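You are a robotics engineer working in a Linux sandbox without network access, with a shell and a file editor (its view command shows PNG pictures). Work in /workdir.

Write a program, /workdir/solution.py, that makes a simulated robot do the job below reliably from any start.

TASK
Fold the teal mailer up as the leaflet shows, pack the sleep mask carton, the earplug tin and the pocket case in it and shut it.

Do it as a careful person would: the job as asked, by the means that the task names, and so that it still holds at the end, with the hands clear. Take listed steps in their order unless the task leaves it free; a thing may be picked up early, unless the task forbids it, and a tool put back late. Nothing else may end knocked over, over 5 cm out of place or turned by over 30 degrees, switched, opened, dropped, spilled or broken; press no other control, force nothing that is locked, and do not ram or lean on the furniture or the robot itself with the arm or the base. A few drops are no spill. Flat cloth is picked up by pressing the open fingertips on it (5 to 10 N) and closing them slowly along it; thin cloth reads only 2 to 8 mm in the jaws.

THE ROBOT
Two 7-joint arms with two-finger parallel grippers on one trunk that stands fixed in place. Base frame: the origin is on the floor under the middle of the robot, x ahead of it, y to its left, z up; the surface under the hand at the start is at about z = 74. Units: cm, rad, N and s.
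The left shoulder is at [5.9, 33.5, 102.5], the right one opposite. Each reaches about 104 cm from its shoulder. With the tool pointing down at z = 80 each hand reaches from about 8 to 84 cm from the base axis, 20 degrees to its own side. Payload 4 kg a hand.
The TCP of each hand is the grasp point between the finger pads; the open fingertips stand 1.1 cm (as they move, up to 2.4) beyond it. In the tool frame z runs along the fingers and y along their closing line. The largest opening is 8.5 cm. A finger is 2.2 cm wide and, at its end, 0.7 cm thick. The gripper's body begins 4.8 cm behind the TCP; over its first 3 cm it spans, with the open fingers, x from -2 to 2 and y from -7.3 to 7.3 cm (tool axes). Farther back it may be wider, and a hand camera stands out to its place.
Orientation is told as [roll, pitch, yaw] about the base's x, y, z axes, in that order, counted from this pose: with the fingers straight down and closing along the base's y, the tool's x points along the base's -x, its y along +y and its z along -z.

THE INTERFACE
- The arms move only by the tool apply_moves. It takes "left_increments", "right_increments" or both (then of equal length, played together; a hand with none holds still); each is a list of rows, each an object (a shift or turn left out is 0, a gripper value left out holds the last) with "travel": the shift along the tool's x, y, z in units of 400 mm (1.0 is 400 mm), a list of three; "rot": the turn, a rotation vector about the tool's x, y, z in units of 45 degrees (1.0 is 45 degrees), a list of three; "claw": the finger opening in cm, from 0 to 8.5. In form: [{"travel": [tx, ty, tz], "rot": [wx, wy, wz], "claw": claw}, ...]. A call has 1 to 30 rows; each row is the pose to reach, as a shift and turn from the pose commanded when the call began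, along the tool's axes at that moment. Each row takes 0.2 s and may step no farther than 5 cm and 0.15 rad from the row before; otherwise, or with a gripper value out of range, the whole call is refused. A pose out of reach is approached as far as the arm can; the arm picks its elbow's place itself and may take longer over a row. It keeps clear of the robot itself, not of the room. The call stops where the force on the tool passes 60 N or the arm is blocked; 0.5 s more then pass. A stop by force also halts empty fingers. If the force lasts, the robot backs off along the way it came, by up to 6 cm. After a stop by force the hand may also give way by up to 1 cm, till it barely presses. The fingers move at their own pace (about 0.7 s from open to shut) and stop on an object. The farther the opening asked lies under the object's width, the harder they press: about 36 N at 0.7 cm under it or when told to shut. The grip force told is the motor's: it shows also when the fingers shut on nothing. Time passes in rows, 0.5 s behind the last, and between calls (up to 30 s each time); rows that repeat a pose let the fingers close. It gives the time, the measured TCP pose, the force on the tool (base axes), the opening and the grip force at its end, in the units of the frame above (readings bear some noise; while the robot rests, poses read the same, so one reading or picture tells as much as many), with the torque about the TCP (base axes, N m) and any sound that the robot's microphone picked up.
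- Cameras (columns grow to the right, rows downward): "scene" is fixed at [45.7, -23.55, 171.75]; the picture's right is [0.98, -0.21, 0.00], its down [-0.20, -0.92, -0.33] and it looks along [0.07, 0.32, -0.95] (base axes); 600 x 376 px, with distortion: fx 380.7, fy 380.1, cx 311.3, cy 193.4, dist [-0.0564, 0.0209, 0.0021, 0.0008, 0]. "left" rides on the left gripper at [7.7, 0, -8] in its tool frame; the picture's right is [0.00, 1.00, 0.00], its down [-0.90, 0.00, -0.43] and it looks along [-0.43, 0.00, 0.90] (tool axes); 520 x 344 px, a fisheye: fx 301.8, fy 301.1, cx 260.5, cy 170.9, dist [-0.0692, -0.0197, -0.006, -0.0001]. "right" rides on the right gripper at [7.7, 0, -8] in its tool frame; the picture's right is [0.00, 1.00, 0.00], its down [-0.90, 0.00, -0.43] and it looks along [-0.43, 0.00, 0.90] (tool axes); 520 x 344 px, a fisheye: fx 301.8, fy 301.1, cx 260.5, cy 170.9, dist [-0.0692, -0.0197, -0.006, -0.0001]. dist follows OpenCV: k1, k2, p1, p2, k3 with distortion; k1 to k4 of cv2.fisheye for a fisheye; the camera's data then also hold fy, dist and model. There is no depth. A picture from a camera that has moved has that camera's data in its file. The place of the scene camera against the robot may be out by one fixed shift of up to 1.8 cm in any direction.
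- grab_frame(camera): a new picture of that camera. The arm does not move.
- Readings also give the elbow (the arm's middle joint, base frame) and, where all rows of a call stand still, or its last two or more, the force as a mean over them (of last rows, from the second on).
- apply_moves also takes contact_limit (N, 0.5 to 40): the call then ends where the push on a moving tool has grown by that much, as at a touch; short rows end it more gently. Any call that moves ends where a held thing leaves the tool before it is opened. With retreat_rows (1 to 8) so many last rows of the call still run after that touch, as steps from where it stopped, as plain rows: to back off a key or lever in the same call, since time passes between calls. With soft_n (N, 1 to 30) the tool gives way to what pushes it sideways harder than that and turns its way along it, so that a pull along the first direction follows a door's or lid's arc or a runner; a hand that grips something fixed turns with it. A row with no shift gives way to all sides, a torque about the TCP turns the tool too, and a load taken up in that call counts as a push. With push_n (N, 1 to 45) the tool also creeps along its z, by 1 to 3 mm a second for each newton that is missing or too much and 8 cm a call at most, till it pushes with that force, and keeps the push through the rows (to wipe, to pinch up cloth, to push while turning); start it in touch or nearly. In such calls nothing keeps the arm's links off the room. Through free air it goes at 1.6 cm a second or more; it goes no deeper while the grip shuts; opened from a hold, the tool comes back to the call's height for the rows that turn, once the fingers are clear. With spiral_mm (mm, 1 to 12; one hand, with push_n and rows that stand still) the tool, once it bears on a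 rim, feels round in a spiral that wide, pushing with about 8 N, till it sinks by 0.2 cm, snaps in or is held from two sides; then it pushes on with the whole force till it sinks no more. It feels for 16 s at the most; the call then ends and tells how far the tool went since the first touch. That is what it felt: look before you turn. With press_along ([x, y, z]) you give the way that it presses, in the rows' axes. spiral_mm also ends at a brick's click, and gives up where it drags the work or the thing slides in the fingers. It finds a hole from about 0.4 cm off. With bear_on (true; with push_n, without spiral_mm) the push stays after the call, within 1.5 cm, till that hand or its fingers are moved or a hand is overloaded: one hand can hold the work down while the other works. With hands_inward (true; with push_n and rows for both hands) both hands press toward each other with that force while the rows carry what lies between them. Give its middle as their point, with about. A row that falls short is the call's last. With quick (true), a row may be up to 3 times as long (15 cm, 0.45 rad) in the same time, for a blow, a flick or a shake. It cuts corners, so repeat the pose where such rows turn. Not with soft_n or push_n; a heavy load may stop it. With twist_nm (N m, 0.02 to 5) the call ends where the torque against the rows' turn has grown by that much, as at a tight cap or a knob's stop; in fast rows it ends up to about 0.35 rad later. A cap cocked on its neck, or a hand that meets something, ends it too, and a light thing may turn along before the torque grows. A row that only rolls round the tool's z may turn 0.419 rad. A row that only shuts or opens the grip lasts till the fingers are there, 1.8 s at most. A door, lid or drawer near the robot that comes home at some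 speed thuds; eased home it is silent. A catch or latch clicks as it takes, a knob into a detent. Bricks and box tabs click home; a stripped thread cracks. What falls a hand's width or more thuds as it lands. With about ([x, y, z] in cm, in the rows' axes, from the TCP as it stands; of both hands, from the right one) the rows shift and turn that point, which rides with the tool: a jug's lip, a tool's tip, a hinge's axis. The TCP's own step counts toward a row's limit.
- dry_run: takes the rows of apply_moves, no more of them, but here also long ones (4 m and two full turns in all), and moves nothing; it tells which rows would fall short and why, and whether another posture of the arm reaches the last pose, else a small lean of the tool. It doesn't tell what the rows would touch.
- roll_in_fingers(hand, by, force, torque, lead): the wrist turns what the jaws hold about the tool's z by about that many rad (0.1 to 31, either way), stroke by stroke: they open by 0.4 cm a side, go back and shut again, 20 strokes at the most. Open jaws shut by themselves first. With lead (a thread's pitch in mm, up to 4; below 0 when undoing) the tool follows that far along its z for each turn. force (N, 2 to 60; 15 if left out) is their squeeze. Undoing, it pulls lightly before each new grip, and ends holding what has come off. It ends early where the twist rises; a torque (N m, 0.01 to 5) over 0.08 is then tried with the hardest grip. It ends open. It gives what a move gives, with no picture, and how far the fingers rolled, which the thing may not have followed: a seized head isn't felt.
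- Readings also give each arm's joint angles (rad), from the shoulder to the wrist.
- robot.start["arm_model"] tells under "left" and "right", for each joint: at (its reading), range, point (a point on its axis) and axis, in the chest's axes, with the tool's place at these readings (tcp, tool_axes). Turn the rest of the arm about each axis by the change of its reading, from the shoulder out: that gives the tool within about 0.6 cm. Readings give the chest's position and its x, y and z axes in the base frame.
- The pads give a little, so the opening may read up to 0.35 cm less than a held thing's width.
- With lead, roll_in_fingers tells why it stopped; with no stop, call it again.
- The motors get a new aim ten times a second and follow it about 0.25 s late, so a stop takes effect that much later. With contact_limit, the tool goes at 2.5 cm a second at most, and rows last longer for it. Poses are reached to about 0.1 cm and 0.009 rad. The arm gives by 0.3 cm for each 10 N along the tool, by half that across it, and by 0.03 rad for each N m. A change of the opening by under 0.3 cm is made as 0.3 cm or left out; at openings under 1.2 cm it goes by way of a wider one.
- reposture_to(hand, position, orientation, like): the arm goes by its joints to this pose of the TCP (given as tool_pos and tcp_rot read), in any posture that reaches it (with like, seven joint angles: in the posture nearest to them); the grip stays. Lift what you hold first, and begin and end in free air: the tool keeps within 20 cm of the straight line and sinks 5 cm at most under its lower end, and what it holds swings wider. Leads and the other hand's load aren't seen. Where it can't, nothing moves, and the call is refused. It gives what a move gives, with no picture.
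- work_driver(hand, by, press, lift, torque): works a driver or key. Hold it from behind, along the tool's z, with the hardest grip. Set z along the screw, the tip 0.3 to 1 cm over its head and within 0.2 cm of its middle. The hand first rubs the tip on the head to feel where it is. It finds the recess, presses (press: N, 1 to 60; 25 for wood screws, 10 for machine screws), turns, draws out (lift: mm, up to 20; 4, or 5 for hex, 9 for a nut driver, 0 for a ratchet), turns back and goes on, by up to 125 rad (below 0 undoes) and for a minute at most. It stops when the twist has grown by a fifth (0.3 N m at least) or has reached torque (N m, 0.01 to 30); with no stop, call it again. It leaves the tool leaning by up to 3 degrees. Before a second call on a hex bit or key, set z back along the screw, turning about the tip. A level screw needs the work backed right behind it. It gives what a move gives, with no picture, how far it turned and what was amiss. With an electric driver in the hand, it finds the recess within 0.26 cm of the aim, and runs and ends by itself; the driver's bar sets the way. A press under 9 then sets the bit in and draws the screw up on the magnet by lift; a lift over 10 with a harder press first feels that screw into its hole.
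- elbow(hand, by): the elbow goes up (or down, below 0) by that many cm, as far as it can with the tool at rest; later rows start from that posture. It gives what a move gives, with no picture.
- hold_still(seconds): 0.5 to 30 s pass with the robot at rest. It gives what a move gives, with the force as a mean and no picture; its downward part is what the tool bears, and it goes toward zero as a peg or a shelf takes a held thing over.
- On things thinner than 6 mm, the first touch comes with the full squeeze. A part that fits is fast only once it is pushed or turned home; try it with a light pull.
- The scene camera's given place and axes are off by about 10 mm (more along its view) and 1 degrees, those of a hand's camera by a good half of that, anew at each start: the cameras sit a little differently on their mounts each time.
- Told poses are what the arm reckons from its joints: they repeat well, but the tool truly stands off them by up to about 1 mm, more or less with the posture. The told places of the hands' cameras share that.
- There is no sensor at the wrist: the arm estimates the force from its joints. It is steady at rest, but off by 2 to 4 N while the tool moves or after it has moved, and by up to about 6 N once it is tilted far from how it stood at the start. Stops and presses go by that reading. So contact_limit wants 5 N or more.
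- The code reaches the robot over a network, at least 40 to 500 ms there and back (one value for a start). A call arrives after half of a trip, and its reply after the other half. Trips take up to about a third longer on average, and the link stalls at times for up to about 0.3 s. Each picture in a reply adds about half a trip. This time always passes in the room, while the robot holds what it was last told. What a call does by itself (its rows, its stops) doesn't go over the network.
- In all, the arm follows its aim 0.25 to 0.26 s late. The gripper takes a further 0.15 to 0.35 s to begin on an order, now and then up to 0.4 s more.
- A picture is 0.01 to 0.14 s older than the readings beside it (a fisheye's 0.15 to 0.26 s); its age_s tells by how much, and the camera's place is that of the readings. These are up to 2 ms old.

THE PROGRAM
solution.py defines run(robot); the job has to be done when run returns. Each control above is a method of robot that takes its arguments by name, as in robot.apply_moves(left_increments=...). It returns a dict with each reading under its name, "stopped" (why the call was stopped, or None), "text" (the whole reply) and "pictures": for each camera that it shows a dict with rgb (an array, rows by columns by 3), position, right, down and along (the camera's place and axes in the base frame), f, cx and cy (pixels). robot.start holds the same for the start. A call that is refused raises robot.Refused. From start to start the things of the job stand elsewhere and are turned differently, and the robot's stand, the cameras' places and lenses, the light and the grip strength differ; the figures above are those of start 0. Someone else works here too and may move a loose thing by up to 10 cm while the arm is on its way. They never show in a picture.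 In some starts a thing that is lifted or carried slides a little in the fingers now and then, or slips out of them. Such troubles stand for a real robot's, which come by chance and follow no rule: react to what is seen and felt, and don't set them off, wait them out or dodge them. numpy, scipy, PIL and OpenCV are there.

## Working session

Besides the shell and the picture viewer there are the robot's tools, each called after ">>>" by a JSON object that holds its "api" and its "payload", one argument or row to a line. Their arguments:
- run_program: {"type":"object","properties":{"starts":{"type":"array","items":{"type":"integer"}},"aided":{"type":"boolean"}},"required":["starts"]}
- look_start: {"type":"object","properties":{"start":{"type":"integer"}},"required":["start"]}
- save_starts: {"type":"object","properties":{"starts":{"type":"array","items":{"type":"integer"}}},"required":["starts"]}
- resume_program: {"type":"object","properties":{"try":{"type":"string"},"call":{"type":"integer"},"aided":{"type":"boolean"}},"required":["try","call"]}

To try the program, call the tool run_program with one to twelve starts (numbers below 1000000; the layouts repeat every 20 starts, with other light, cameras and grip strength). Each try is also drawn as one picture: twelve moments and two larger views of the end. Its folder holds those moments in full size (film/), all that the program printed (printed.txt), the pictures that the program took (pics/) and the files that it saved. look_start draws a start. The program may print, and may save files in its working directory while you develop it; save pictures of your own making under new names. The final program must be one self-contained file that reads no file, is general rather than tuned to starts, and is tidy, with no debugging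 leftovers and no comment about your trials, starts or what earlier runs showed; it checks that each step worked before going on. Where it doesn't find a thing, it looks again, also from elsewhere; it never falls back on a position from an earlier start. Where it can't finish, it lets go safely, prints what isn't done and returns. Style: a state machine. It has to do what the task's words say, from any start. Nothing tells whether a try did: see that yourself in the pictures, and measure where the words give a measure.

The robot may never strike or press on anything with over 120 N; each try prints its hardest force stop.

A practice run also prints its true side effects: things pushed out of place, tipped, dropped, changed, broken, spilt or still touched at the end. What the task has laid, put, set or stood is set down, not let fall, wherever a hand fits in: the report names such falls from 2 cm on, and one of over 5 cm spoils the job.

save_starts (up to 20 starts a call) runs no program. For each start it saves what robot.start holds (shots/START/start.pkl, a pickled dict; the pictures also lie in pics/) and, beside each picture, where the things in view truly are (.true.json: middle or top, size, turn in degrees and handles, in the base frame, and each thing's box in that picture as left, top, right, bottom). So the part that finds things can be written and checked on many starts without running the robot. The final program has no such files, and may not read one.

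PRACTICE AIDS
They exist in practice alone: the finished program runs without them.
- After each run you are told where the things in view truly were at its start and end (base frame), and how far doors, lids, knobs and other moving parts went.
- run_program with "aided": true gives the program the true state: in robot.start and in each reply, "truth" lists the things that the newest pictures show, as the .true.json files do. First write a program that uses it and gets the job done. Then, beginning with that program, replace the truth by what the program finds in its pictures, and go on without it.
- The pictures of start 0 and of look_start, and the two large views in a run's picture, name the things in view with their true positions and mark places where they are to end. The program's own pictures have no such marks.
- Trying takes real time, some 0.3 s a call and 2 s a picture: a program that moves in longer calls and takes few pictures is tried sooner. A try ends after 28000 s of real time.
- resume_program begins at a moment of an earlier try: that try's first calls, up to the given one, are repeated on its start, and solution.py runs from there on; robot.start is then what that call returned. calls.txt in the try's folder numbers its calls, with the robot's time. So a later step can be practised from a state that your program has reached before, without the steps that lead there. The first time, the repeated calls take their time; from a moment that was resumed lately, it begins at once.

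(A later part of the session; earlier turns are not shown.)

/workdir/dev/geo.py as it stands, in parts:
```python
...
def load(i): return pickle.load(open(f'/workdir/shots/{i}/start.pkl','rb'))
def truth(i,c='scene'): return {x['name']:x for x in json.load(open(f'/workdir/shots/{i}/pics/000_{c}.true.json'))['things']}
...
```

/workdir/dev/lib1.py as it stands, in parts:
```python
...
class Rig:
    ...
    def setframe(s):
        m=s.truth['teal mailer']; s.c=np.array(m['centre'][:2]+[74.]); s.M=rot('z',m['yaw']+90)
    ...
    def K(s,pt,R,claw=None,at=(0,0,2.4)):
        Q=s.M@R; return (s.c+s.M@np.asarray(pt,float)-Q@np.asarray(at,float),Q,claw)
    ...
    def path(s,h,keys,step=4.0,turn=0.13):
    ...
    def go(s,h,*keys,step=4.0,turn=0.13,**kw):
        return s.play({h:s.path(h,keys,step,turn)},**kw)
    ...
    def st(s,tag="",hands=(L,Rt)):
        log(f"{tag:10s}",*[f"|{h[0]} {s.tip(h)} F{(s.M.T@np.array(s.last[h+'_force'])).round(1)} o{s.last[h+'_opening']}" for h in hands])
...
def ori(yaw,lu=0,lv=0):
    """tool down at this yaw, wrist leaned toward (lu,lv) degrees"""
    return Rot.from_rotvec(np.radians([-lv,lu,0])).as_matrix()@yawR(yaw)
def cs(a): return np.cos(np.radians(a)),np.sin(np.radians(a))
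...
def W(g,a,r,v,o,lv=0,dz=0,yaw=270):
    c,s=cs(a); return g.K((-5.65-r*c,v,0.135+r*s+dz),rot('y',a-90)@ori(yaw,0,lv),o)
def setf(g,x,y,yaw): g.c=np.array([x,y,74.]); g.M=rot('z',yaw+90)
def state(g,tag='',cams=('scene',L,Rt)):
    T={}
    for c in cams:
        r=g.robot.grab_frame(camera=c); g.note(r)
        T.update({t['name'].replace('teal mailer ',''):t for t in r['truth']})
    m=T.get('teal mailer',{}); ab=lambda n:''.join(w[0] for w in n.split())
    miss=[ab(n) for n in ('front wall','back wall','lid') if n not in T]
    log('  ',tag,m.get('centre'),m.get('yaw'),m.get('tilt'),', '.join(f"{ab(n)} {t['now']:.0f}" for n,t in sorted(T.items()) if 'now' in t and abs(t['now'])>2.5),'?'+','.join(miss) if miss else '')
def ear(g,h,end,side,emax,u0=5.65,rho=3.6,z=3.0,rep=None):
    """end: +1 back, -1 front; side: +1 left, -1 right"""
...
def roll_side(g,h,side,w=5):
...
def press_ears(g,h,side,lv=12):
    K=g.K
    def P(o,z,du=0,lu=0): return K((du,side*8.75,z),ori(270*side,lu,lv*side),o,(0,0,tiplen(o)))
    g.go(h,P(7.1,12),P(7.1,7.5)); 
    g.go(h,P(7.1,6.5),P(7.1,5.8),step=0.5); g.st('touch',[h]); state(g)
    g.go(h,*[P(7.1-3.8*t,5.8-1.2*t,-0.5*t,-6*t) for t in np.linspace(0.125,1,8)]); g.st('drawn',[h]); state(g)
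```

```bash
cd /workdir; cat > dev/exp.py <<'EOF'
def main(robot):
    g=Rig(robot); setf(g,48.4,14.1,-94); K=g.K
    g.go(L,W(g,88,3,4.5,5,30),W(g,85,12,10,5,30),K((-3,24,14),ori(180,0,50),0),K((5,24,12),ori(90,0,65),0))
    g.go(Rt,K((-2,-22,22),ori(-180,0,-40),6),W(g,80,14,-9,6,-20,yaw=-270),W(g,80,10,-6,6,-20,yaw=-270))
    state(g); g.setframe()
    g.go(Rt,W(g,80,3,-4.5,5,-20,yaw=-270),W(g,80,3,-4.5,0,-20,yaw=-270)); g.go(Rt,W(g,90,2.9,-4.5,0,-20,yaw=-270)); g.st('pinch',[Rt]); state(g); g.setframe()
    ear(g,L,1,1,168,u0=6.0)
    ear(g,L,-1,1,160)
    g.go(L,K((0,20,16),ori(180,0,30),7),K((0,14,16),ori(270,0,12),7))
    g.go(Rt,W(g,90,3,-4.5,4,-20,yaw=-270),W(g,85,14,-8,5,-20,yaw=-270),K((-4,-22,22),ori(-180,0,-30),6),K((-2,-26,18),ori(-90,0,-30),5))
    state(g); g.setframe()
    press_ears(g,L,1)
    g.setframe()
    roll_side(g,Rt,-1)
EOF
cat dev/lib1.py dev/exp.py > solution.py
```

```text
(no output)
```

>>> {"api": "resume_program", "payload": {
  "try": "023_start11",
  "call": 151,
  "aided": true
}}

```text
start 11: the program ran to its end; ended at 264 s after 82 calls; force stops 0; side effects: none; picture: runs/024_start11/film.png
truly, at the start (base frame, cm): teal mailer middle [48.5, 13.8, 74.1], turned -94.0 degrees; sleep mask carton middle [53.1, -23.8, 75.3], turned 148.0 degrees; teal mailer inside top [48.9, 13.8, 74.3], turned -94.0 degrees; earplug tin middle [57.2, -17.5, 75.3], turned 136.0 degrees; pocket case middle [60.8, -11.5, 75.3], turned 152.0 degrees; teal mailer left outer wall middle [49.4, 25.8, 74.1], turned to -0.0 degrees (shut 90.0, open 0.0); teal mailer left wall top middle [49.6, 29.3, 74.1], turned to 0.0 degrees (shut 90.0, open 0.0); teal mailer left back ear middle [57.9, 24.2, 74.1], turned to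 0.0 degrees (shut 90.0, open 0.0); teal mailer left front ear middle [40.6, 25.4, 74.1], turned to -0.0 degrees (shut 90.0, open 0.0); teal mailer back wall middle [57.3, 13.2, 74.1], turned to -0.0 degrees (shut 90.0, open 0.0); order tray middle [57.0, -17.9, 74.5], turned 146.0 degrees; teal mailer left inner wall middle [49.9, 32.7, 74.1], turned to 0.0 degrees (shut 90.0, open 0.0); teal mailer front wall middle [39.7, 14.5, 74.1], turned to 0.0 degrees (shut 90.0, open 0.0); teal mailer left lid wing middle [66.6, 22.5, 74.1], turned to 0.0 degrees (shut 90.0, open 0.0); teal mailer lid middle [65.9, 12.5, 74.1], turned to -0.0 degrees (shut 90.0, open 0.0); teal mailer right outer wall middle [47.6, 1.9, 74.1], turned to -0.0 degrees (shut 90.0, open 0.0)
truly, at the end (base frame, cm): teal mailer middle [50.0, 30.1, 74.1], turned -95.0 degrees; sleep mask carton middle [53.1, -23.8, 75.3], turned 148.0 degrees; teal mailer inside top [50.4, 30.1, 74.3], turned -95.0 degrees; earplug tin middle [57.2, -17.5, 75.3], turned 136.0 degrees; pocket case middle [60.8, -11.5, 75.3], turned 152.0 degrees; teal mailer right front ear middle [45.2, 21.8, 77.7], turned to 86.6 degrees (shut 90.0, open 0.0); teal mailer right outer wall middle [49.1, 19.2, 76.5], turned to 49.2 degrees (shut 90.0, open 0.0); teal mailer right back ear middle [52.9, 20.9, 77.5], turned to 79.5 degrees (shut 90.0, open 0.0); teal mailer right wall top middle [48.9, 17.0, 79.2], turned to 1.3 degrees (shut 90.0, open 0.0); teal mailer right inner wall middle [48.7, 14.8, 81.9], turned to 1.3 degrees (shut 90.0, open 0.0); teal mailer front wall middle [43.5, 30.6, 77.2], turned to 74.4 degrees (shut 90.0, open 0.0); teal mailer right lid wing middle [56.1, 19.6, 85.9], turned to 12.3 degrees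 (shut 90.0, open 0.0); teal mailer back wall middle [56.1, 29.6, 77.3], turned to 81.5 degrees (shut 90.0, open 0.0); teal mailer lid middle [57.5, 29.5, 85.8], turned to -1.0 degrees (shut 90.0, open 0.0); teal mailer left front ear middle [46.7, 39.1, 77.7], turned to 84.7 degrees (shut 90.0, open 0.0); teal mailer left back ear middle [54.4, 38.6, 77.5], turned to 81.0 degrees (shut 90.0, open 0.0)
truly, parts that move: teal mailer left outer wall turns from 90 (shut) to 0 (open) degrees: -0 at the start, -0 to 2.7 on the way, 0.3 at the end; teal mailer left wall top turns from 90 (shut) to 0 (open) degrees: 0 at the start, -0.5 to 4.1 on the way, 1 at the end; teal mailer left back ear turns from 90 (shut) to 0 (open) degrees: 0 at the start, -3.7 to 156.1 on the way, 81 at the end; teal mailer left front ear turns from 90 (shut) to 0 (open) degrees: -0 at the start, -1.2 to 162.1 on the way, 84.7 at the end; teal mailer back wall turns from 90 (shut) to 0 (open) degrees: -0 at the start, -0 to 86.8 on the way, 81.5 at the end; teal mailer left inner wall turns from 90 (shut) to 0 (open) degrees: 0 at the start, 0 to 0.9 on the way, 0.8 at the end; teal mailer front wall turns from 90 (shut) to 0 (open) degrees: 0 at the start, 0 to 92.4 on the way, 74.4 at the end; teal mailer left lid wing turns from 90 (shut) to 0 (open) degrees: 0 at the start, -1.4 to 0 on the way, -1.4 at the end
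```

```bash
cd /workdir; dev/lg | cut -c1-170
```

```text
runs/024_start11
    [48.5, 14.3, 74.1] -94.0 0 fw 74, lbe -4, rbe 80, rfe 87, rlw 12, row 45 ?bw,l
pinch      |r [-5.6  -4.54  3.01] F[-4.2  1.5  2.6] o0.27
    [48.5, 14.3, 74.2] -94.0 0 bw 71, fw 90, rbe 79, rfe 87, rlw 12, row 45 ?l
    [48.6, 14.3, 74.2] -95.0 0 bw 68, fw 90, lbe 156, rbe 80, rfe 87, row 43 ?l
   rest [48.5, 14.4, 74.2] -94.0 0 fw 90, lbe 81, rbe 80, rfe 87, row 43 ?bw,l
    [48.4, 14.4, 74.2] -94.0 0 fw 90, lbe 81, lfe 162, rbe 80, rfe 87, row 43 ?bw,l
   rest [48.5, 14.4, 74.2] -94.0 0 fw 90, lbe 81, lfe 85, rbe 79, rfe 87, row 43 ?bw,l
    [48.6, 14.3, 74.1] -94.0 0 bw 72, lbe 81, lfe 85 ?fw
touch      |l [0.22 8.6  5.42] F[-0.2 -2.3  7.9] o7.18
    [48.6, 14.3, 74.2] -94.0 0 bw 78, fw 80, lbe 80, lfe 84 
drawn      |l [-0.42  8.77  4.82] F[-2.  -1.   6.2] o3.69
    [49.3, 14.3, 74.1] -94.0 0 bw 87, fw 92, lbe 80, lfe 83 
   up [49.5, 17.1, 74.1] -94.0 0 bw 83, fw 90, lbe 81, lfe 133, riw 4, rlw 12, rwt 4 
8.2 10.6   |r [ -0.01 -11.04  10.25] F[-2.  -1.6  1.1] o5.02
    [49.5, 17.1, 74.1] -94.0 0 bw 82, fw 90, lbe 81, lfe 133, rbe 88, riw 3, rlw 12, row 82, rwt 4 ?l
6.5 9.8    |r [ 0.04 -9.4   9.47] F[-3.  -0.5  3.1] o5.02
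    [49.5, 17.1, 74.2] -94.0 0 bw 82, fw 90, lbe 81, lfe 133, rbe 90, rfe 90, riw 3, rlw 12, row 90, rwt 4 ?l
5.2 8.4    |r [ 0.07 -8.01  8.17] F[-2.3 -2.4  4.5] o5.02
    [49.2, 18.0, 74.1] -91.0 0 bw 82, fw 90, lbe 81, lfe 133, rbe 90, rfe 90, riw 10, rlw 12, row 90, rwt 11 ?l
4.7 6.7    |r [ 0.   -7.58  6.36] F[-1.  -0.5  1.2] o5.02
    [49.9, 29.9, 74.1] -95.0 0 bw 82, fw 74, lbe 81, lfe 85, rbe 80, rfe 87, rlw 12, row 49 
4.7 5      |r [ 0.02 -7.63  4.62] F[-1.3  2.   3.1] o5.02
    [49.9, 29.9, 74.1] -95.0 0 bw 82, fw 74, lbe 81, lfe 85, rbe 80, rfe 87, rlw 12, row 49 
4.7 3.5    |r [ 0.05 -7.55  3.18] F[ 0.6 -0.1  1.4] o5.02
    [50.0, 30.1, 74.1] -95.0 0 bw 82, fw 74, lbe 81, lfe 85, rbe 80, rfe 87, rlw 12, row 49 
o 3        |r [ 0.02 -8.02  2.14] F[0.6 0.6 0.6] o3.0
    [50.0, 30.1, 74.1] -95.0 0 bw 82, fw 74, lbe 81, lfe 85, rbe 80, rfe 87, rlw 12, row 49 
o 1.8      |r [ 0.01 -8.33  2.25] F[1.4 0.5 0.1] o1.79
    [50.0, 30.1, 74.1] -95.0 0 bw 82, fw 74, lbe 81, lfe 85, rbe 80, rfe 87, rlw 12, row 49 
o 0        |r [ 0.02 -8.46  2.24] F[1.2 1.  0. ] o0.0
    [50.0, 30.1, 74.1] -95.0 0 bw 82, fw 74, lbe 81, lfe 85, rbe 80, rfe 87, rlw 12, row 49 
   open [50.0, 30.1, 74.1] -95.0 0 bw 82, fw 74, lbe 81, lfe 85, rbe 80, rfe 87, rlw 12, row 49 
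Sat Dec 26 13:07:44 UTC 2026
```

```bash
cd /workdir; cat >> dev/lib1.py <<'EOF'
def nudge(g,h,side,amax=95):
    K=g.K; R=ori(90*side,0,65*side)
    def B(a,r=10.5,v=9.0):
        c,s=cs(a); return K((5.65+r*c+0.8*s,side*v,0.135+r*s-0.8*c),R,0)
    g.go(h,K((4,side*26,14),R,0),B(55,10.5,22),B(55))
    g.go(h,B(70),B(85),B(amax),step=1.5); state(g,'nudge')
    g.go(h,B(85),B(72),step=0.5); g.go(h,B(60),B(60,12,22)); state(g,'nudged')
EOF
cat > dev/exp.py <<'EOF'
def main(robot):
    g=Rig(robot); setf(g,48.4,14.1,-94); K=g.K
    nudge(g,Rt,-1)
    roll_side(g,Rt,-1)
EOF
cat dev/lib1.py dev/exp.py > solution.py
```

```text
(no output)
```

>>> {"api": "resume_program", "payload": {
  "try": "023_start11",
  "call": 151,
  "aided": true
}}

```text
start 11: the program ran to its end; ended at 208 s after 46 calls; force stops 0; side effects: order box front is still touched; picture: runs/025_start11/film.png
truly, at the start (base frame, cm): teal mailer middle [48.5, 13.8, 74.1], turned -94.0 degrees; sleep mask carton middle [53.1, -23.8, 75.3], turned 148.0 degrees; teal mailer inside top [48.9, 13.8, 74.3], turned -94.0 degrees; earplug tin middle [57.2, -17.5, 75.3], turned 136.0 degrees; pocket case middle [60.8, -11.5, 75.3], turned 152.0 degrees; teal mailer left outer wall middle [49.4, 25.8, 74.1], turned to -0.0 degrees (shut 90.0, open 0.0); teal mailer left wall top middle [49.6, 29.3, 74.1], turned to 0.0 degrees (shut 90.0, open 0.0); teal mailer left back ear middle [57.9, 24.2, 74.1], turned to 0.0 degrees (shut 90.0, open 0.0); teal mailer left front ear middle [40.6, 25.4, 74.1], turned to -0.0 degrees (shut 90.0, open 0.0); teal mailer back wall middle [57.3, 13.2, 74.1], turned to -0.0 degrees (shut 90.0, open 0.0); order tray middle [57.0, -17.9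, 74.5], turned 146.0 degrees; teal mailer left inner wall middle [49.9, 32.7, 74.1], turned to 0.0 degrees (shut 90.0, open 0.0); teal mailer front wall middle [39.7, 14.5, 74.1], turned to 0.0 degrees (shut 90.0, open 0.0); teal mailer left lid wing middle [66.6, 22.5, 74.1], turned to 0.0 degrees (shut 90.0, open 0.0); teal mailer lid middle [65.9, 12.5, 74.1], turned to -0.0 degrees (shut 90.0, open 0.0); teal mailer right outer wall middle [47.6, 1.9, 74.1], turned to -0.0 degrees (shut 90.0, open 0.0)
truly, at the end (base frame, cm): teal mailer middle [48.4, 14.1, 74.2], turned -94.0 degrees; sleep mask carton middle [53.1, -23.8, 75.3], turned 148.0 degrees; teal mailer inside top [48.8, 14.0, 74.4], turned -94.0 degrees; earplug tin middle [57.2, -17.5, 75.3], turned 136.0 degrees; pocket case middle [60.8, -11.5, 75.3], turned 152.0 degrees; teal mailer front wall middle [42.8, 14.5, 77.4], turned to 89.4 degrees (shut 90.0, open 0.0); teal mailer left front ear middle [43.5, 25.4, 77.3], turned to -1.0 degrees (shut 90.0, open 0.0); teal mailer right inner wall middle [47.8, 4.1, 81.2], turned to 61.8 degrees (shut 90.0, open 0.0); teal mailer right lid wing middle [54.6, 3.6, 85.9], turned to 12.6 degrees (shut 90.0, open 0.0); teal mailer left outer wall middle [49.2, 26.0, 74.3], turned to 0.6 degrees (shut 90.0, open 0.0); teal mailer right back ear middle [51.5, 4.9, 77.5], turned to 79.9 degrees (shut 90.0, open 0.0); teal mailer right front ear middle [44.7, 5.7, 77.3], turned to 86.7 degrees (shut 90.0, open 0.0); teal mailer lid middle [55.8, 13.5, 85.8], turned to 0.7 degrees (shut 90.0, open 0.0); teal mailer right outer wall middle [47.7, 3.3, 76.7], turned to 51.5 degrees (shut 90.0, open 0.0); teal mailer left wall top middle [49.5, 29.5, 74.4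], turned to 1.1 degrees (shut 90.0, open 0.0); teal mailer back wall middle [54.5, 13.6, 77.3], turned to 81.3 degrees (shut 90.0, open 0.0)
truly, parts that move: teal mailer left outer wall turns from 90 (shut) to 0 (open) degrees: -0 at the start, -0 to 0.6 on the way, 0.6 at the end; teal mailer left wall top turns from 90 (shut) to 0 (open) degrees: 0 at the start, 0 to 1.2 on the way, 1.1 at the end; teal mailer left back ear turns from 90 (shut) to 0 (open) degrees: 0 at the start, -3.6 to 0 on the way, -3.6 at the end; teal mailer left front ear turns from 90 (shut) to 0 (open) degrees: -0 at the start, -1.1 to -0 on the way, -1 at the end; teal mailer back wall turns from 90 (shut) to 0 (open) degrees: -0 at the start, -0 to 92.4 on the way, 81.3 at the end; teal mailer left inner wall turns from 90 (shut) to 0 (open) degrees: 0 at the start, 0 to 0.9 on the way, 0.9 at the end; teal mailer front wall turns from 90 (shut) to 0 (open) degrees: 0 at the start, 0 to 92.4 on the way, 89.4 at the end; teal mailer left lid wing turns from 90 (shut) to 0 (open) degrees: 0 at the start, 0 to 0 on the way, 0 at the end
```

```bash
cd /workdir; dev/lg | cut -c1-170
```

```text
runs/025_start11
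   nudge [48.4, 14.1, 74.5] -94.0 3 bw 92, fw 92, rbe 88, rfe 88, rlw 22, row 43 
   nudged [48.4, 14.1, 74.2] -94.0 1 bw 83, fw 90, lbe -4, rfe 87, rlw 13 ?l
   up [48.4, 14.1, 74.2] -94.0 1 bw 79, fw 90, lbe -4, rbe 87, rfe 89, riw 3, rlw 13, row 82, rwt 4 ?l
8.2 10.6   |r [  0.01 -11.    10.28] F[-3.1 -0.   0. ] o4.98
    [48.4, 14.1, 74.2] -93.0 1 bw 79, fw 90, rbe 90, rfe 90, riw 9, rlw 13, row 90, rwt 11 ?l
6.5 9.8    |r [ 0.01 -9.39  9.45] F[-3.  -1.8  1.1] o4.98
    [48.4, 14.1, 74.2] -93.0 0 fw 90, rbe 90, rfe 90, riw 13, rlw 13, row 90, rwt 28 ?bw
5.2 8.4    |r [ 0.01 -8.01  8.16] F[-0.8 -0.4  4.5] o5.05
    [48.5, 14.2, 74.2] -94.0 0 bw 79, fw 90, rbe 92, rfe 90, riw 20, rlw 13, row 90, rwt 45 
4.7 6.7    |r [-0.02 -7.49  6.45] F[-1.5 -2.1  5.7] o5.05
    [48.5, 14.1, 74.2] -94.0 0 bw 80, fw 90, rbe 94, rfe 90, riw 25, rlw 13, row 90, rwt 66 
4.7 5      |r [ 0.01 -7.43  4.82] F[-2.3  1.3  5.8] o5.05
    [48.4, 14.1, 74.2] -94.0 1 bw 80, fw 90, rbe 94, rfe 90, riw 45, rlw 13, row 90, rwt 73 
4.7 3.5    |r [-0.05 -7.46  3.22] F[-0.9  0.   4.2] o5.02
    [48.4, 14.1, 74.2] -94.0 0 bw 80, fw 90, rbe 92, rfe 90, riw 64, rlw 13, row 89, rwt 72 
o 3        |r [-0.04 -7.96  2.22] F[-2.2  0.2  0.7] o3.04
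    [48.4, 14.0, 74.2] -94.0 0 bw 81, fw 90, rbe 89, rfe 89, riw 89, rlw 13, row 89, rwt 70 ?l
o 1.8      |r [-0.06 -8.26  2.12] F[-0.4  1.2 -1. ] o1.86
    [48.4, 14.0, 74.2] -94.0 1 bw 81, fw 89, rbe 90, rfe 90, riw 104, rlw 13, row 89, rwt 67 ?l
o 0        |r [ 0.04 -8.48  2.15] F[-0.5 -1.2  0.2] o0.91
    [48.4, 14.1, 74.2] -94.0 0 bw 82, fw 89, rbe 90, rfe 90, riw 114, rlw 13, row 90, rwt 66 ?l
   open [48.4, 14.1, 74.2] -94.0 0 bw 81, fw 89, rbe 80, rfe 87, riw 62, rlw 13, row 52, rwt 39 
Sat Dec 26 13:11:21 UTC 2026
```

```bash
cd /workdir; python3 -c "
import sys; sys.path.insert(0,'dev')
from geo import *
for i in range(20):
    T={}
    for c in ('left','right','scene'): T.update(truth(i,c))
    m=T['teal mailer']; t=T.get('order tray',{}); s=load(i)
    print(i,m['centre'][:2],m['yaw'],'tray',t.get('centre',[0,0])[:2],t.get('yaw'),np.round(s['left_joint angles'],1),np.round(s['right_joint angles'],1))
"
```

```text
0 [48.2, 17.0] -74.0 tray [0, 0] None [-0.2  0.5 -0.7  1.5  0.3  1.3  2.6] [-0.2  0.5 -0.9  1.4  0.4  1.5  2.5]
1 [38.6, 24.8] -46.0 tray [37.4, -15.8] -132.0 [-0.2  0.4 -0.5  1.6  0.2  1.3  2.8] [-0.1  0.3 -0.8  1.5  0.2  1.4  2.5]
2 [36.8, 25.8] -103.0 tray [0, 0] None [-0.5  0.8 -1.2  1.4  0.7  1.4  2.4] [ 0.4  0.4 -0.3  1.4  0.1  1.4  2.5]
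3 [54.5, 20.7] -71.0 tray [60.1, -16.9] 171.0 [-0.6  0.5 -1.5  1.6  0.5  1.6  2.3] [-0.1  0.3 -0.8  1.5  0.2  1.4  2.5]
4 [36.3, 22.9] -107.0 tray [54.2, -22.0] -154.0 [-0.1  0.5 -0.6  1.4  0.3  1.3  2.5] [-0.2  0.6 -0.9  1.4  0.4  1.4  2.5]
5 [47.4, 19.4] -17.0 tray [57.7, -25.8] -22.0 [ 0.1  0.5 -0.5  1.3  0.2  1.4  2.6] [-0.6  0.7 -1.1  1.4  0.6  1.4  2.6]
6 [41.0, 30.4] -86.0 tray [39.3, -5.5] -80.0 [ 0.5  0.7  1.2  1.4 -0.7  1.5 -2.5] [ 0.5  0.5 -0.2  1.4  0.1  1.3  2.4]
7 [42.6, 23.0] -140.0 tray [58.1, -20.4] -7.0 [-0.1  0.3 -0.7  1.5  0.2  1.4  2.5] [-0.   0.6 -0.7  1.4  0.3  1.3  2.5]
8 [37.2, 19.8] -117.0 tray [48.1, -14.9] 109.0 [-0.6  0.4 -1.1  1.5  0.4  1.5  2.6] [-0.4  0.6 -1.1  1.4  0.5  1.5  2.5]
9 [40.2, 24.1] -117.0 tray [46.9, -13.9] -13.0 [-0.5  0.4 -1.   1.5  0.3  1.5  2.7] [-0.2  0.6 -0.9  1.5  0.4  1.3  2.5]
10 [51.6, 23.6] -55.0 tray [0, 0] None [-0.4  0.6 -0.9  1.4  0.5  1.3  2.7] [ 0.1  0.4 -0.6  1.5  0.2  1.3  2.4]
11 [48.5, 13.8] -94.0 tray [57.0, -17.9] 146.0 [-0.1  0.5 -0.6  1.5  0.3  1.3  2.6] [-0.6  0.7 -1.1  1.4  0.6  1.4  2.6]
12 [39.8, 23.8] -118.0 tray [56.2, -10.5] -96.0 [-0.7  0.8 -1.4  1.4  0.8  1.6  2.5] [-0.2  0.6 -0.8  1.5  0.4  1.3  2.5]
13 [44.3, 32.8] -88.0 tray [44.9, -12.3] 108.0 [ 0.5  0.5  1.1  1.5 -0.5  1.4 -2.5] [ 0.2  0.6 -0.5  1.2  0.3  1.4  2.4]
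14 [49.6, 9.8] -48.0 tray [56.1, -27.8] 62.0 [ 0.2  0.6 -0.5  1.3  0.3  1.3  2.5] [-0.6  0.6 -1.1  1.5  0.5  1.3  2.6]
15 [38.7, 20.5] -118.0 tray [58.8, -7.3] -64.0 [ 2.4 -0.8  1.4  1.5  0.8  1.7  2.2] [ 0.   0.4 -0.7  1.5  0.2  1.4  2.4]
16 [39.5, 10.4] -46.0 tray [38.9, -17.2] -117.0 [-0.3  0.6 -1.1  1.3  0.6  1.5  2.4] [-0.7  0.6 -1.4  1.5  0.6  1.5  2.4]
17 [44.0, 22.2] -112.0 tray [52.7, -9.9] 104.0 [ 0.5  0.5  0.9  1.5 -0.4  1.4 -2.8] [-0.1  0.3 -0.8  1.5  0.2  1.4  2.5]
18 [36.7, 18.7] -115.0 tray [0, 0] None [-0.2  0.4 -0.6  1.5  0.3  1.3  2.7] [-0.2  0.3 -0.8  1.5  0.2  1.4  2.5]
19 [42.0, 17.9] -117.0 tray [46.0, -19.8] -112.0 [-0.2  0.4 -0.5  1.6  0.2  1.2  2.7] [-0.   0.3 -0.7  1.5  0.2  1.4  2.5]
```

```bash
cd /workdir; ls; ls runs; cat dev/lib1.py
```

```text
dev
pics
runs
shots
solution.py
start0
tmp
002_start0
003_start0
004_start11
005_start11
006_start11
007_start11
008_start11
009_start11
010_start11
011_start11
012_start11
013_start11
014_start11
015_start11
016_start11
017_start11
018_start11
019_start11
020_start11
021_start11
022_start11
023_start11
024_start11
025_start11
import numpy as np, cv2, json
from scipy.spatial.transform import Rotation as Rot
np.set_printoptions(precision=2,suppress=True,linewidth=200)
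R0=np.diag([-1.,1.,-1.]); L,Rt='left','right'
def unit(v):
    v=np.asarray(v,float); return v/np.linalg.norm(v)
def rot(ax,deg): return Rot.from_euler(ax,deg,degrees=True).as_matrix()
def rpy(r): return Rot.from_euler('xyz',r).as_matrix()@R0
def to_rpy(R): return Rot.from_matrix(R@R0).as_euler('xyz')
def tiplen(o): return 2.4-5.72+np.sqrt(5.75**2-(o/2-0.57)**2)
class Stop(Exception): pass
def log(*a):
    open('log.txt','a').write(' '.join(str(x) for x in a)+'\n')
class Rig:
    def __init__(s,robot):
        s.robot=robot; s.last=robot.start; s.cmd={}; s.truth={}
        for h in (L,Rt): s.sync(h)
        s.note(robot.start)
        s.c=np.zeros(3); s.M=np.eye(3)
    def note(s,r):
        for t in r.get('truth') or []: s.truth[t['name'].replace('teal mailer ','')]=t
    def setframe(s):
        m=s.truth['teal mailer']; s.c=np.array(m['centre'][:2]+[74.]); s.M=rot('z',m['yaw']+90)
    def pose(s,h): return np.array(s.last[h+'_tool_pos'],float),rpy(s.last[h+'_tcp_rot'])
    def sync(s,h): s.cmd[h]=s.pose(h)
    def K(s,pt,R,claw=None,at=(0,0,2.4)):
        Q=s.M@R; return (s.c+s.M@np.asarray(pt,float)-Q@np.asarray(at,float),Q,claw)
    def tip(s,h,at=(0,0,2.4)):
        p,R=s.pose(h); return s.M.T@(p+R@np.asarray(at,float)-s.c)
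    def path(s,h,keys,step=4.0,turn=0.13):
        p,R=s.cmd[h]; out=[]
        for k in keys:
            q,Q=k[0],k[1]; c=k[2] if len(k)>2 else None
            st=k[3] if len(k)>3 else step
            q=p if q is None else np.asarray(q,float); Q=R if Q is None else Q
            rv=Rot.from_matrix(R.T@Q).as_rotvec()
            n=max(1,int(np.ceil(max(np.linalg.norm(q-p)/st,np.linalg.norm(rv)/turn)-1e-6)))
            for i in range(1,n+1):
                out.append((p+(q-p)*i/n,R@Rot.from_rotvec(rv*i/n).as_matrix(),c))
            p,R=q,Q
        return out
    def rows(s,h,pts):
        p,R=s.cmd[h]; rows=[]
        for q,Q,c in pts:
            r={'travel':(R.T@(q-p)/40).tolist(),'rot':(Rot.from_matrix(R.T@Q).as_rotvec()/(np.pi/4)).tolist()}
            if c is not None: r['claw']=float(c)
            rows.append(r)
        return rows
    def play(s,paths,**kw):
        n=max(len(v) for v in paths.values())
        paths={h:v+[v[-1]]*(n-len(v)) for h,v in paths.items()}
        for i in range(0,n,30):
            a={h+'_increments':s.rows(h,v[i:i+30]) for h,v in paths.items()}
            s.last=s.robot.apply_moves(**a,**kw); s.note(s.last)
            extra=[l for l in s.last['text'].split('\n') if not l.startswith(('left_','right_','chest','clock','left joints','right joints'))]
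            if extra: log('   !',extra)
            if s.last['stopped']:
                for h in paths: s.sync(h)
                return s.last['stopped']
            for h,v in paths.items():
                s.cmd[h]=v[min(i+29,n-1)][:2]
            if any('out of reach' in l or 'short' in l for l in extra): raise Stop()
    def go(s,h,*keys,step=4.0,turn=0.13,**kw):
        return s.play({h:s.path(h,keys,step,turn)},**kw)
    def both(s,lk,rk,step=4.0,turn=0.13,**kw):
        return s.play({L:s.path(L,lk,step,turn),Rt:s.path(Rt,rk,step,turn)},**kw)
    def st(s,tag="",hands=(L,Rt)):
        log(f"{tag:10s}",*[f"|{h[0]} {s.tip(h)} F{(s.M.T@np.array(s.last[h+'_force'])).round(1)} o{s.last[h+'_opening']}" for h in hands])
    def pic(s,c,show=True,only=None):
        r=s.robot.grab_frame(camera=c); s.note(r)
        if show and r.get('truth'):
            T={t['name'].replace('teal mailer ',''):t for t in r['truth']}
            m=T.get('teal mailer',{})
            log('   ',c,m.get('centre'),m.get('yaw'),m.get('tilt'),', '.join(f"{''.join(w[0] for w in n.split())} {t['now']:.0f}" for n,t in sorted(T.items()) if 'now' in t and abs(t['now'])>0.4))
        return r['pictures'][c]

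def run(robot):
    import traceback
    try: main(robot)
    except Exception: log(traceback.format_exc()[-900:])
def yawR(d): return rot('z',d)@R0
def carry(g,h,hinge,out,Ln,R,amax,push=0.75,cam=None,stops=(25,45)):
    K=g.K; hinge=np.array(hinge+(0,),float); out=np.array(out+(0,),float); up=np.array([0,0,1.])
    at=(-1.1 if R[:,0]@out>0 else 1.1,0,2.4)
    def P(r,a=0,z=0): a=np.radians(a); return K(hinge+out*r*np.cos(a)+up*(r*np.sin(a)+z),R,0,at)
    g.go(h,P(Ln+1,0,4),P(Ln+1,0,0.5),P(Ln+1,0,-0.25)+(0.3,))
    z0=g.tip(h,at)[2]; F0=np.array(g.last[h+'_force'])
    g.go(h,P(Ln+1,0,z0),P(Ln-push,0,z0-0.03),step=0.4); g.st('edge')
    log('   contact r',(g.tip(h,at)-hinge)@out,'z0',z0)
    a0=0
    for a1 in tuple(stops)+(amax,):
        n=int(np.ceil((a1-a0)/5))
        g.go(h,*[P(Ln-push*(1-0.45*min(a,45)/45),a,z0+0.13*(1-np.cos(np.radians(a)))) for a in np.linspace(a0,a1,n+1)[1:]]); g.st(f'lift {a1}',[h]); a0=a1
        if cam: g.pic(cam)
    g.go(h,P(Ln+1.5,amax))
    if cam: g.pic(cam)
UP=np.array([0,0,1.])
def two(g,A,B,out,lean=0,o=8.5):
    """pose with the inner corners of the two open fingertips at A and B (mailer frame); tool x points along out"""
    y=unit(B-A); x=out*np.cos(np.radians(lean))-UP*np.sin(np.radians(lean)); x=unit(x-y*(x@y)); z=np.cross(x,y)
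    if z[2]>0: y=-y; z=-z
    return g.K((A+B)/2,np.c_[x,y,z],o,(-1.1,0,tiplen(o)))
def ori(yaw,lu=0,lv=0):
    """tool down at this yaw, wrist leaned toward (lu,lv) degrees"""
    return Rot.from_rotvec(np.radians([-lv,lu,0])).as_matrix()@yawR(yaw)
def cs(a): return np.cos(np.radians(a)),np.sin(np.radians(a))
def pin(g,h,u,v,R,depth=1.5,z=0.27,pre=(0,0),high=9):
    K=g.K; low=z+1.1*abs(R[2,0])+0.45*abs(R[2,1])
    g.go(h,K((u,v,high),R,0),K((u,v,low+1.0),R,0))
    g.go(h,K((u,v,low),R),K((u+pre[0],v+pre[1],low-depth),R),step=0.5); g.st('pin',[h])
def lift(g,h,dz=10):
    p,R=g.cmd[h]; g.go(h,(p+[0,0,2.0],R,None,0.7),(p+[0,0,dz],R))
def walk(g,h,amax,push=0.6,cam=L):
    hinge=np.array([-5.65,0,0]); out=np.array([-1.,0,0]); al=np.cross(UP,out)*4.6; Ln=6.25
    def P(ra,za,rb,zb,lean=0): return two(g,hinge+al+out*ra+UP*za,hinge-al+out*rb+UP*zb,out,lean)
    g.go(h,P(Ln+1,4,Ln+1.5,4),P(Ln+1,.5,Ln+1.5,.5),P(Ln+1,-.25,Ln+1.5,-.25)+(0.3,))
    z0=g.tip(h,(-1.1,0,1.1))[2]-0.03; r=Ln-push
    g.go(h,P(Ln+1,z0,Ln+1.5,z0),P(r,z0-.1,r+.5,z0),step=0.4); g.st('edge',[h])
    g.go(h,P(r-.1,z0+1.0,r+.5,z0),P(r+.5,z0+1.0,r-.1,z0),P(r+.4,z0+.6,r-.2,z0+.6),turn=0.04); g.pic(cam)
    for aa in ((22,30,40),(50,60,70),(80,90,100),(amax,)):
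        ks=[]
        for a in aa:
            c,s=cs(a); rho=np.interp(a,[0,60,90],[Ln,Ln,5.2]); 
            rr=np.interp(a,[0,60,90],[r,r,5.0])*c; z=rho*s-np.interp(a,[22,60,90],[1.1,1.2,0])
            ks.append(P(rr,z,rr,z,np.interp(a,[15,70],[0,22])))
        g.go(h,*ks,step=0.8); g.st(f'a {a}',[h]); g.pic(cam)
    g.go(h,P(3,6,3,6,22),P(Ln,8,Ln,8,20)); g.pic(cam)
def W(g,a,r,v,o,lv=0,dz=0,yaw=270):
    c,s=cs(a); return g.K((-5.65-r*c,v,0.135+r*s+dz),rot('y',a-90)@ori(yaw,0,lv),o)
def setf(g,x,y,yaw): g.c=np.array([x,y,74.]); g.M=rot('z',yaw+90)
def state(g,tag='',cams=('scene',L,Rt)):
    T={}
    for c in cams:
        r=g.robot.grab_frame(camera=c); g.note(r)
        T.update({t['name'].replace('teal mailer ',''):t for t in r['truth']})
    m=T.get('teal mailer',{}); ab=lambda n:''.join(w[0] for w in n.split())
    miss=[ab(n) for n in ('front wall','back wall','lid') if n not in T]
    log('  ',tag,m.get('centre'),m.get('yaw'),m.get('tilt'),', '.join(f"{ab(n)} {t['now']:.0f}" for n,t in sorted(T.items()) if 'now' in t and abs(t['now'])>2.5),'?'+','.join(miss) if miss else '')
def ear(g,h,end,side,emax,u0=5.65,rho=3.6,z=3.0,rep=None):
    """end: +1 back, -1 front; side: +1 left, -1 right"""
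    R=ori(90*side,0,65*side)
    def P(e,gap=0,dz=0):
        c,s=cs(e); t=0.135+0.6*abs(c)+0.45*abs(s)+gap
        return g.K((end*(u0-rho*s+t*c),side*(8.5+rho*c+t*s),z+dz),R,0)
    p=P(0,1.8); away=g.M@np.array([0,side*5.,0])
    g.go(h,(p[0]+away+[0,0,6],R,0),(p[0]+away,R,0),p)
    for e0,e1 in ((0,45),(60,90),(100,125),(130,emax)):
        g.go(h,*[P(e) for e in np.linspace(e0,e1,4)],step=2)
    state(g,cams=(h,))
    g.go(h,*[P(e) for e in np.linspace(emax-15,50,6)]); p=P(50); g.go(h,(p[0]+away+[0,0,4],R,0)); state(g,'rest')

def turned(g,k,pt,axis,deg):
    c=g.c+g.M@np.asarray(pt,float); Q=Rot.from_rotvec(np.radians(deg)*(g.M@np.asarray(axis,float))).as_matrix()
    return (c+Q@(k[0]-c),Q@k[1],None)
def raise_side(g,h,hold,side):
    K=g.K; R=ori(90*side,0,65*side); base=g.cmd[hold]
    def P(a,r=10.8):
        c,s=cs(a); return K((0,side*(8.83+r*c+0.9*s),0.135+r*s-0.9*c),R,0)
    g.play({hold:g.path(hold,[turned(g,base,(0,-8.83*side,0),(side,0,0),14)],turn=0.06),h:g.path(h,[K((0,side*26,9),R,0)])})
    g.go(h,K((0,side*25,3.4),R),K((0,side*19.3,3.4),R)); state(g,'under')
    g.go(hold,base+(None,),turn=0.06); state(g,'down')
    g.go(h,*[P(a) for a in np.linspace(30,60,4)],step=2); state(g,'60')
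    g.go(h,*[P(a) for a in np.linspace(70,102,4)],step=2); state(g,'102')
    g.go(h,*[P(a) for a in np.linspace(90,30,7)],K((0,side*26,9),R),step=2); state(g,'rest')
def roll_side(g,h,side,w=5):
    K=g.K; R=ori(0)
    def T(v,z,o=w): return K((0,side*v,z),R,o,(0,-side*(o/2+.35),tiplen(o)))
    g.go(h,K((0,side*26,14),ori(45*side,0,30*side),w),T(22,10),T(21,6.5))
    ks=[T(8.83+1.2+13*cs(a)[0],13*cs(a)[1]-2.3) for a in (45,55,65,75,85)]
    g.go(h,*ks,step=2); state(g,'up')
    for v,z in ((8.2,10.6),(6.5,9.8),(5.2,8.4),(4.7,6.7),(4.7,5),(4.7,3.5)):
        g.go(h,T(v,z),step=1); g.st(f'{v} {z}',[h]); state(g,cams=('scene',h))
    for o in (3,1.8,0):
        v=8.48-max(0,o-1)*0.23
        g.go(h,K((0,side*v,2.2),R,o,(0,0,tiplen(max(o,1)))),step=1); g.st(f'o {o}',[h]); state(g,cams=('scene',h))
    g.go(h,K((0,side*8.48,2.2),R,3),K((0,side*8.48,12),R,3)); state(g,'open')

def press_ears(g,h,side,lv=12):
    K=g.K
    def P(o,z,du=0,lu=0): return K((du,side*8.75,z),ori(270*side,lu,lv*side),o,(0,0,tiplen(o)))
    g.go(h,P(7.1,12),P(7.1,7.5)); 
    g.go(h,P(7.1,6.5),P(7.1,5.8),step=0.5); g.st('touch',[h]); state(g)
    g.go(h,*[P(7.1-3.8*t,5.8-1.2*t,-0.5*t,-6*t) for t in np.linspace(0.125,1,8)]); g.st('drawn',[h]); state(g)
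def nudge(g,h,side,amax=95):
    K=g.K; R=ori(90*side,0,65*side)
    def B(a,r=10.5,v=9.0):
        c,s=cs(a); return K((5.65+r*c+0.8*s,side*v,0.135+r*s-0.8*c),R,0)
    g.go(h,K((4,side*26,14),R,0),B(55,10.5,22),B(55))
    g.go(h,B(70),B(85),B(amax),step=1.5); state(g,'nudge')
    g.go(h,B(85),B(72),step=0.5); g.go(h,B(60),B(60,12,22)); state(g,'nudged')
```

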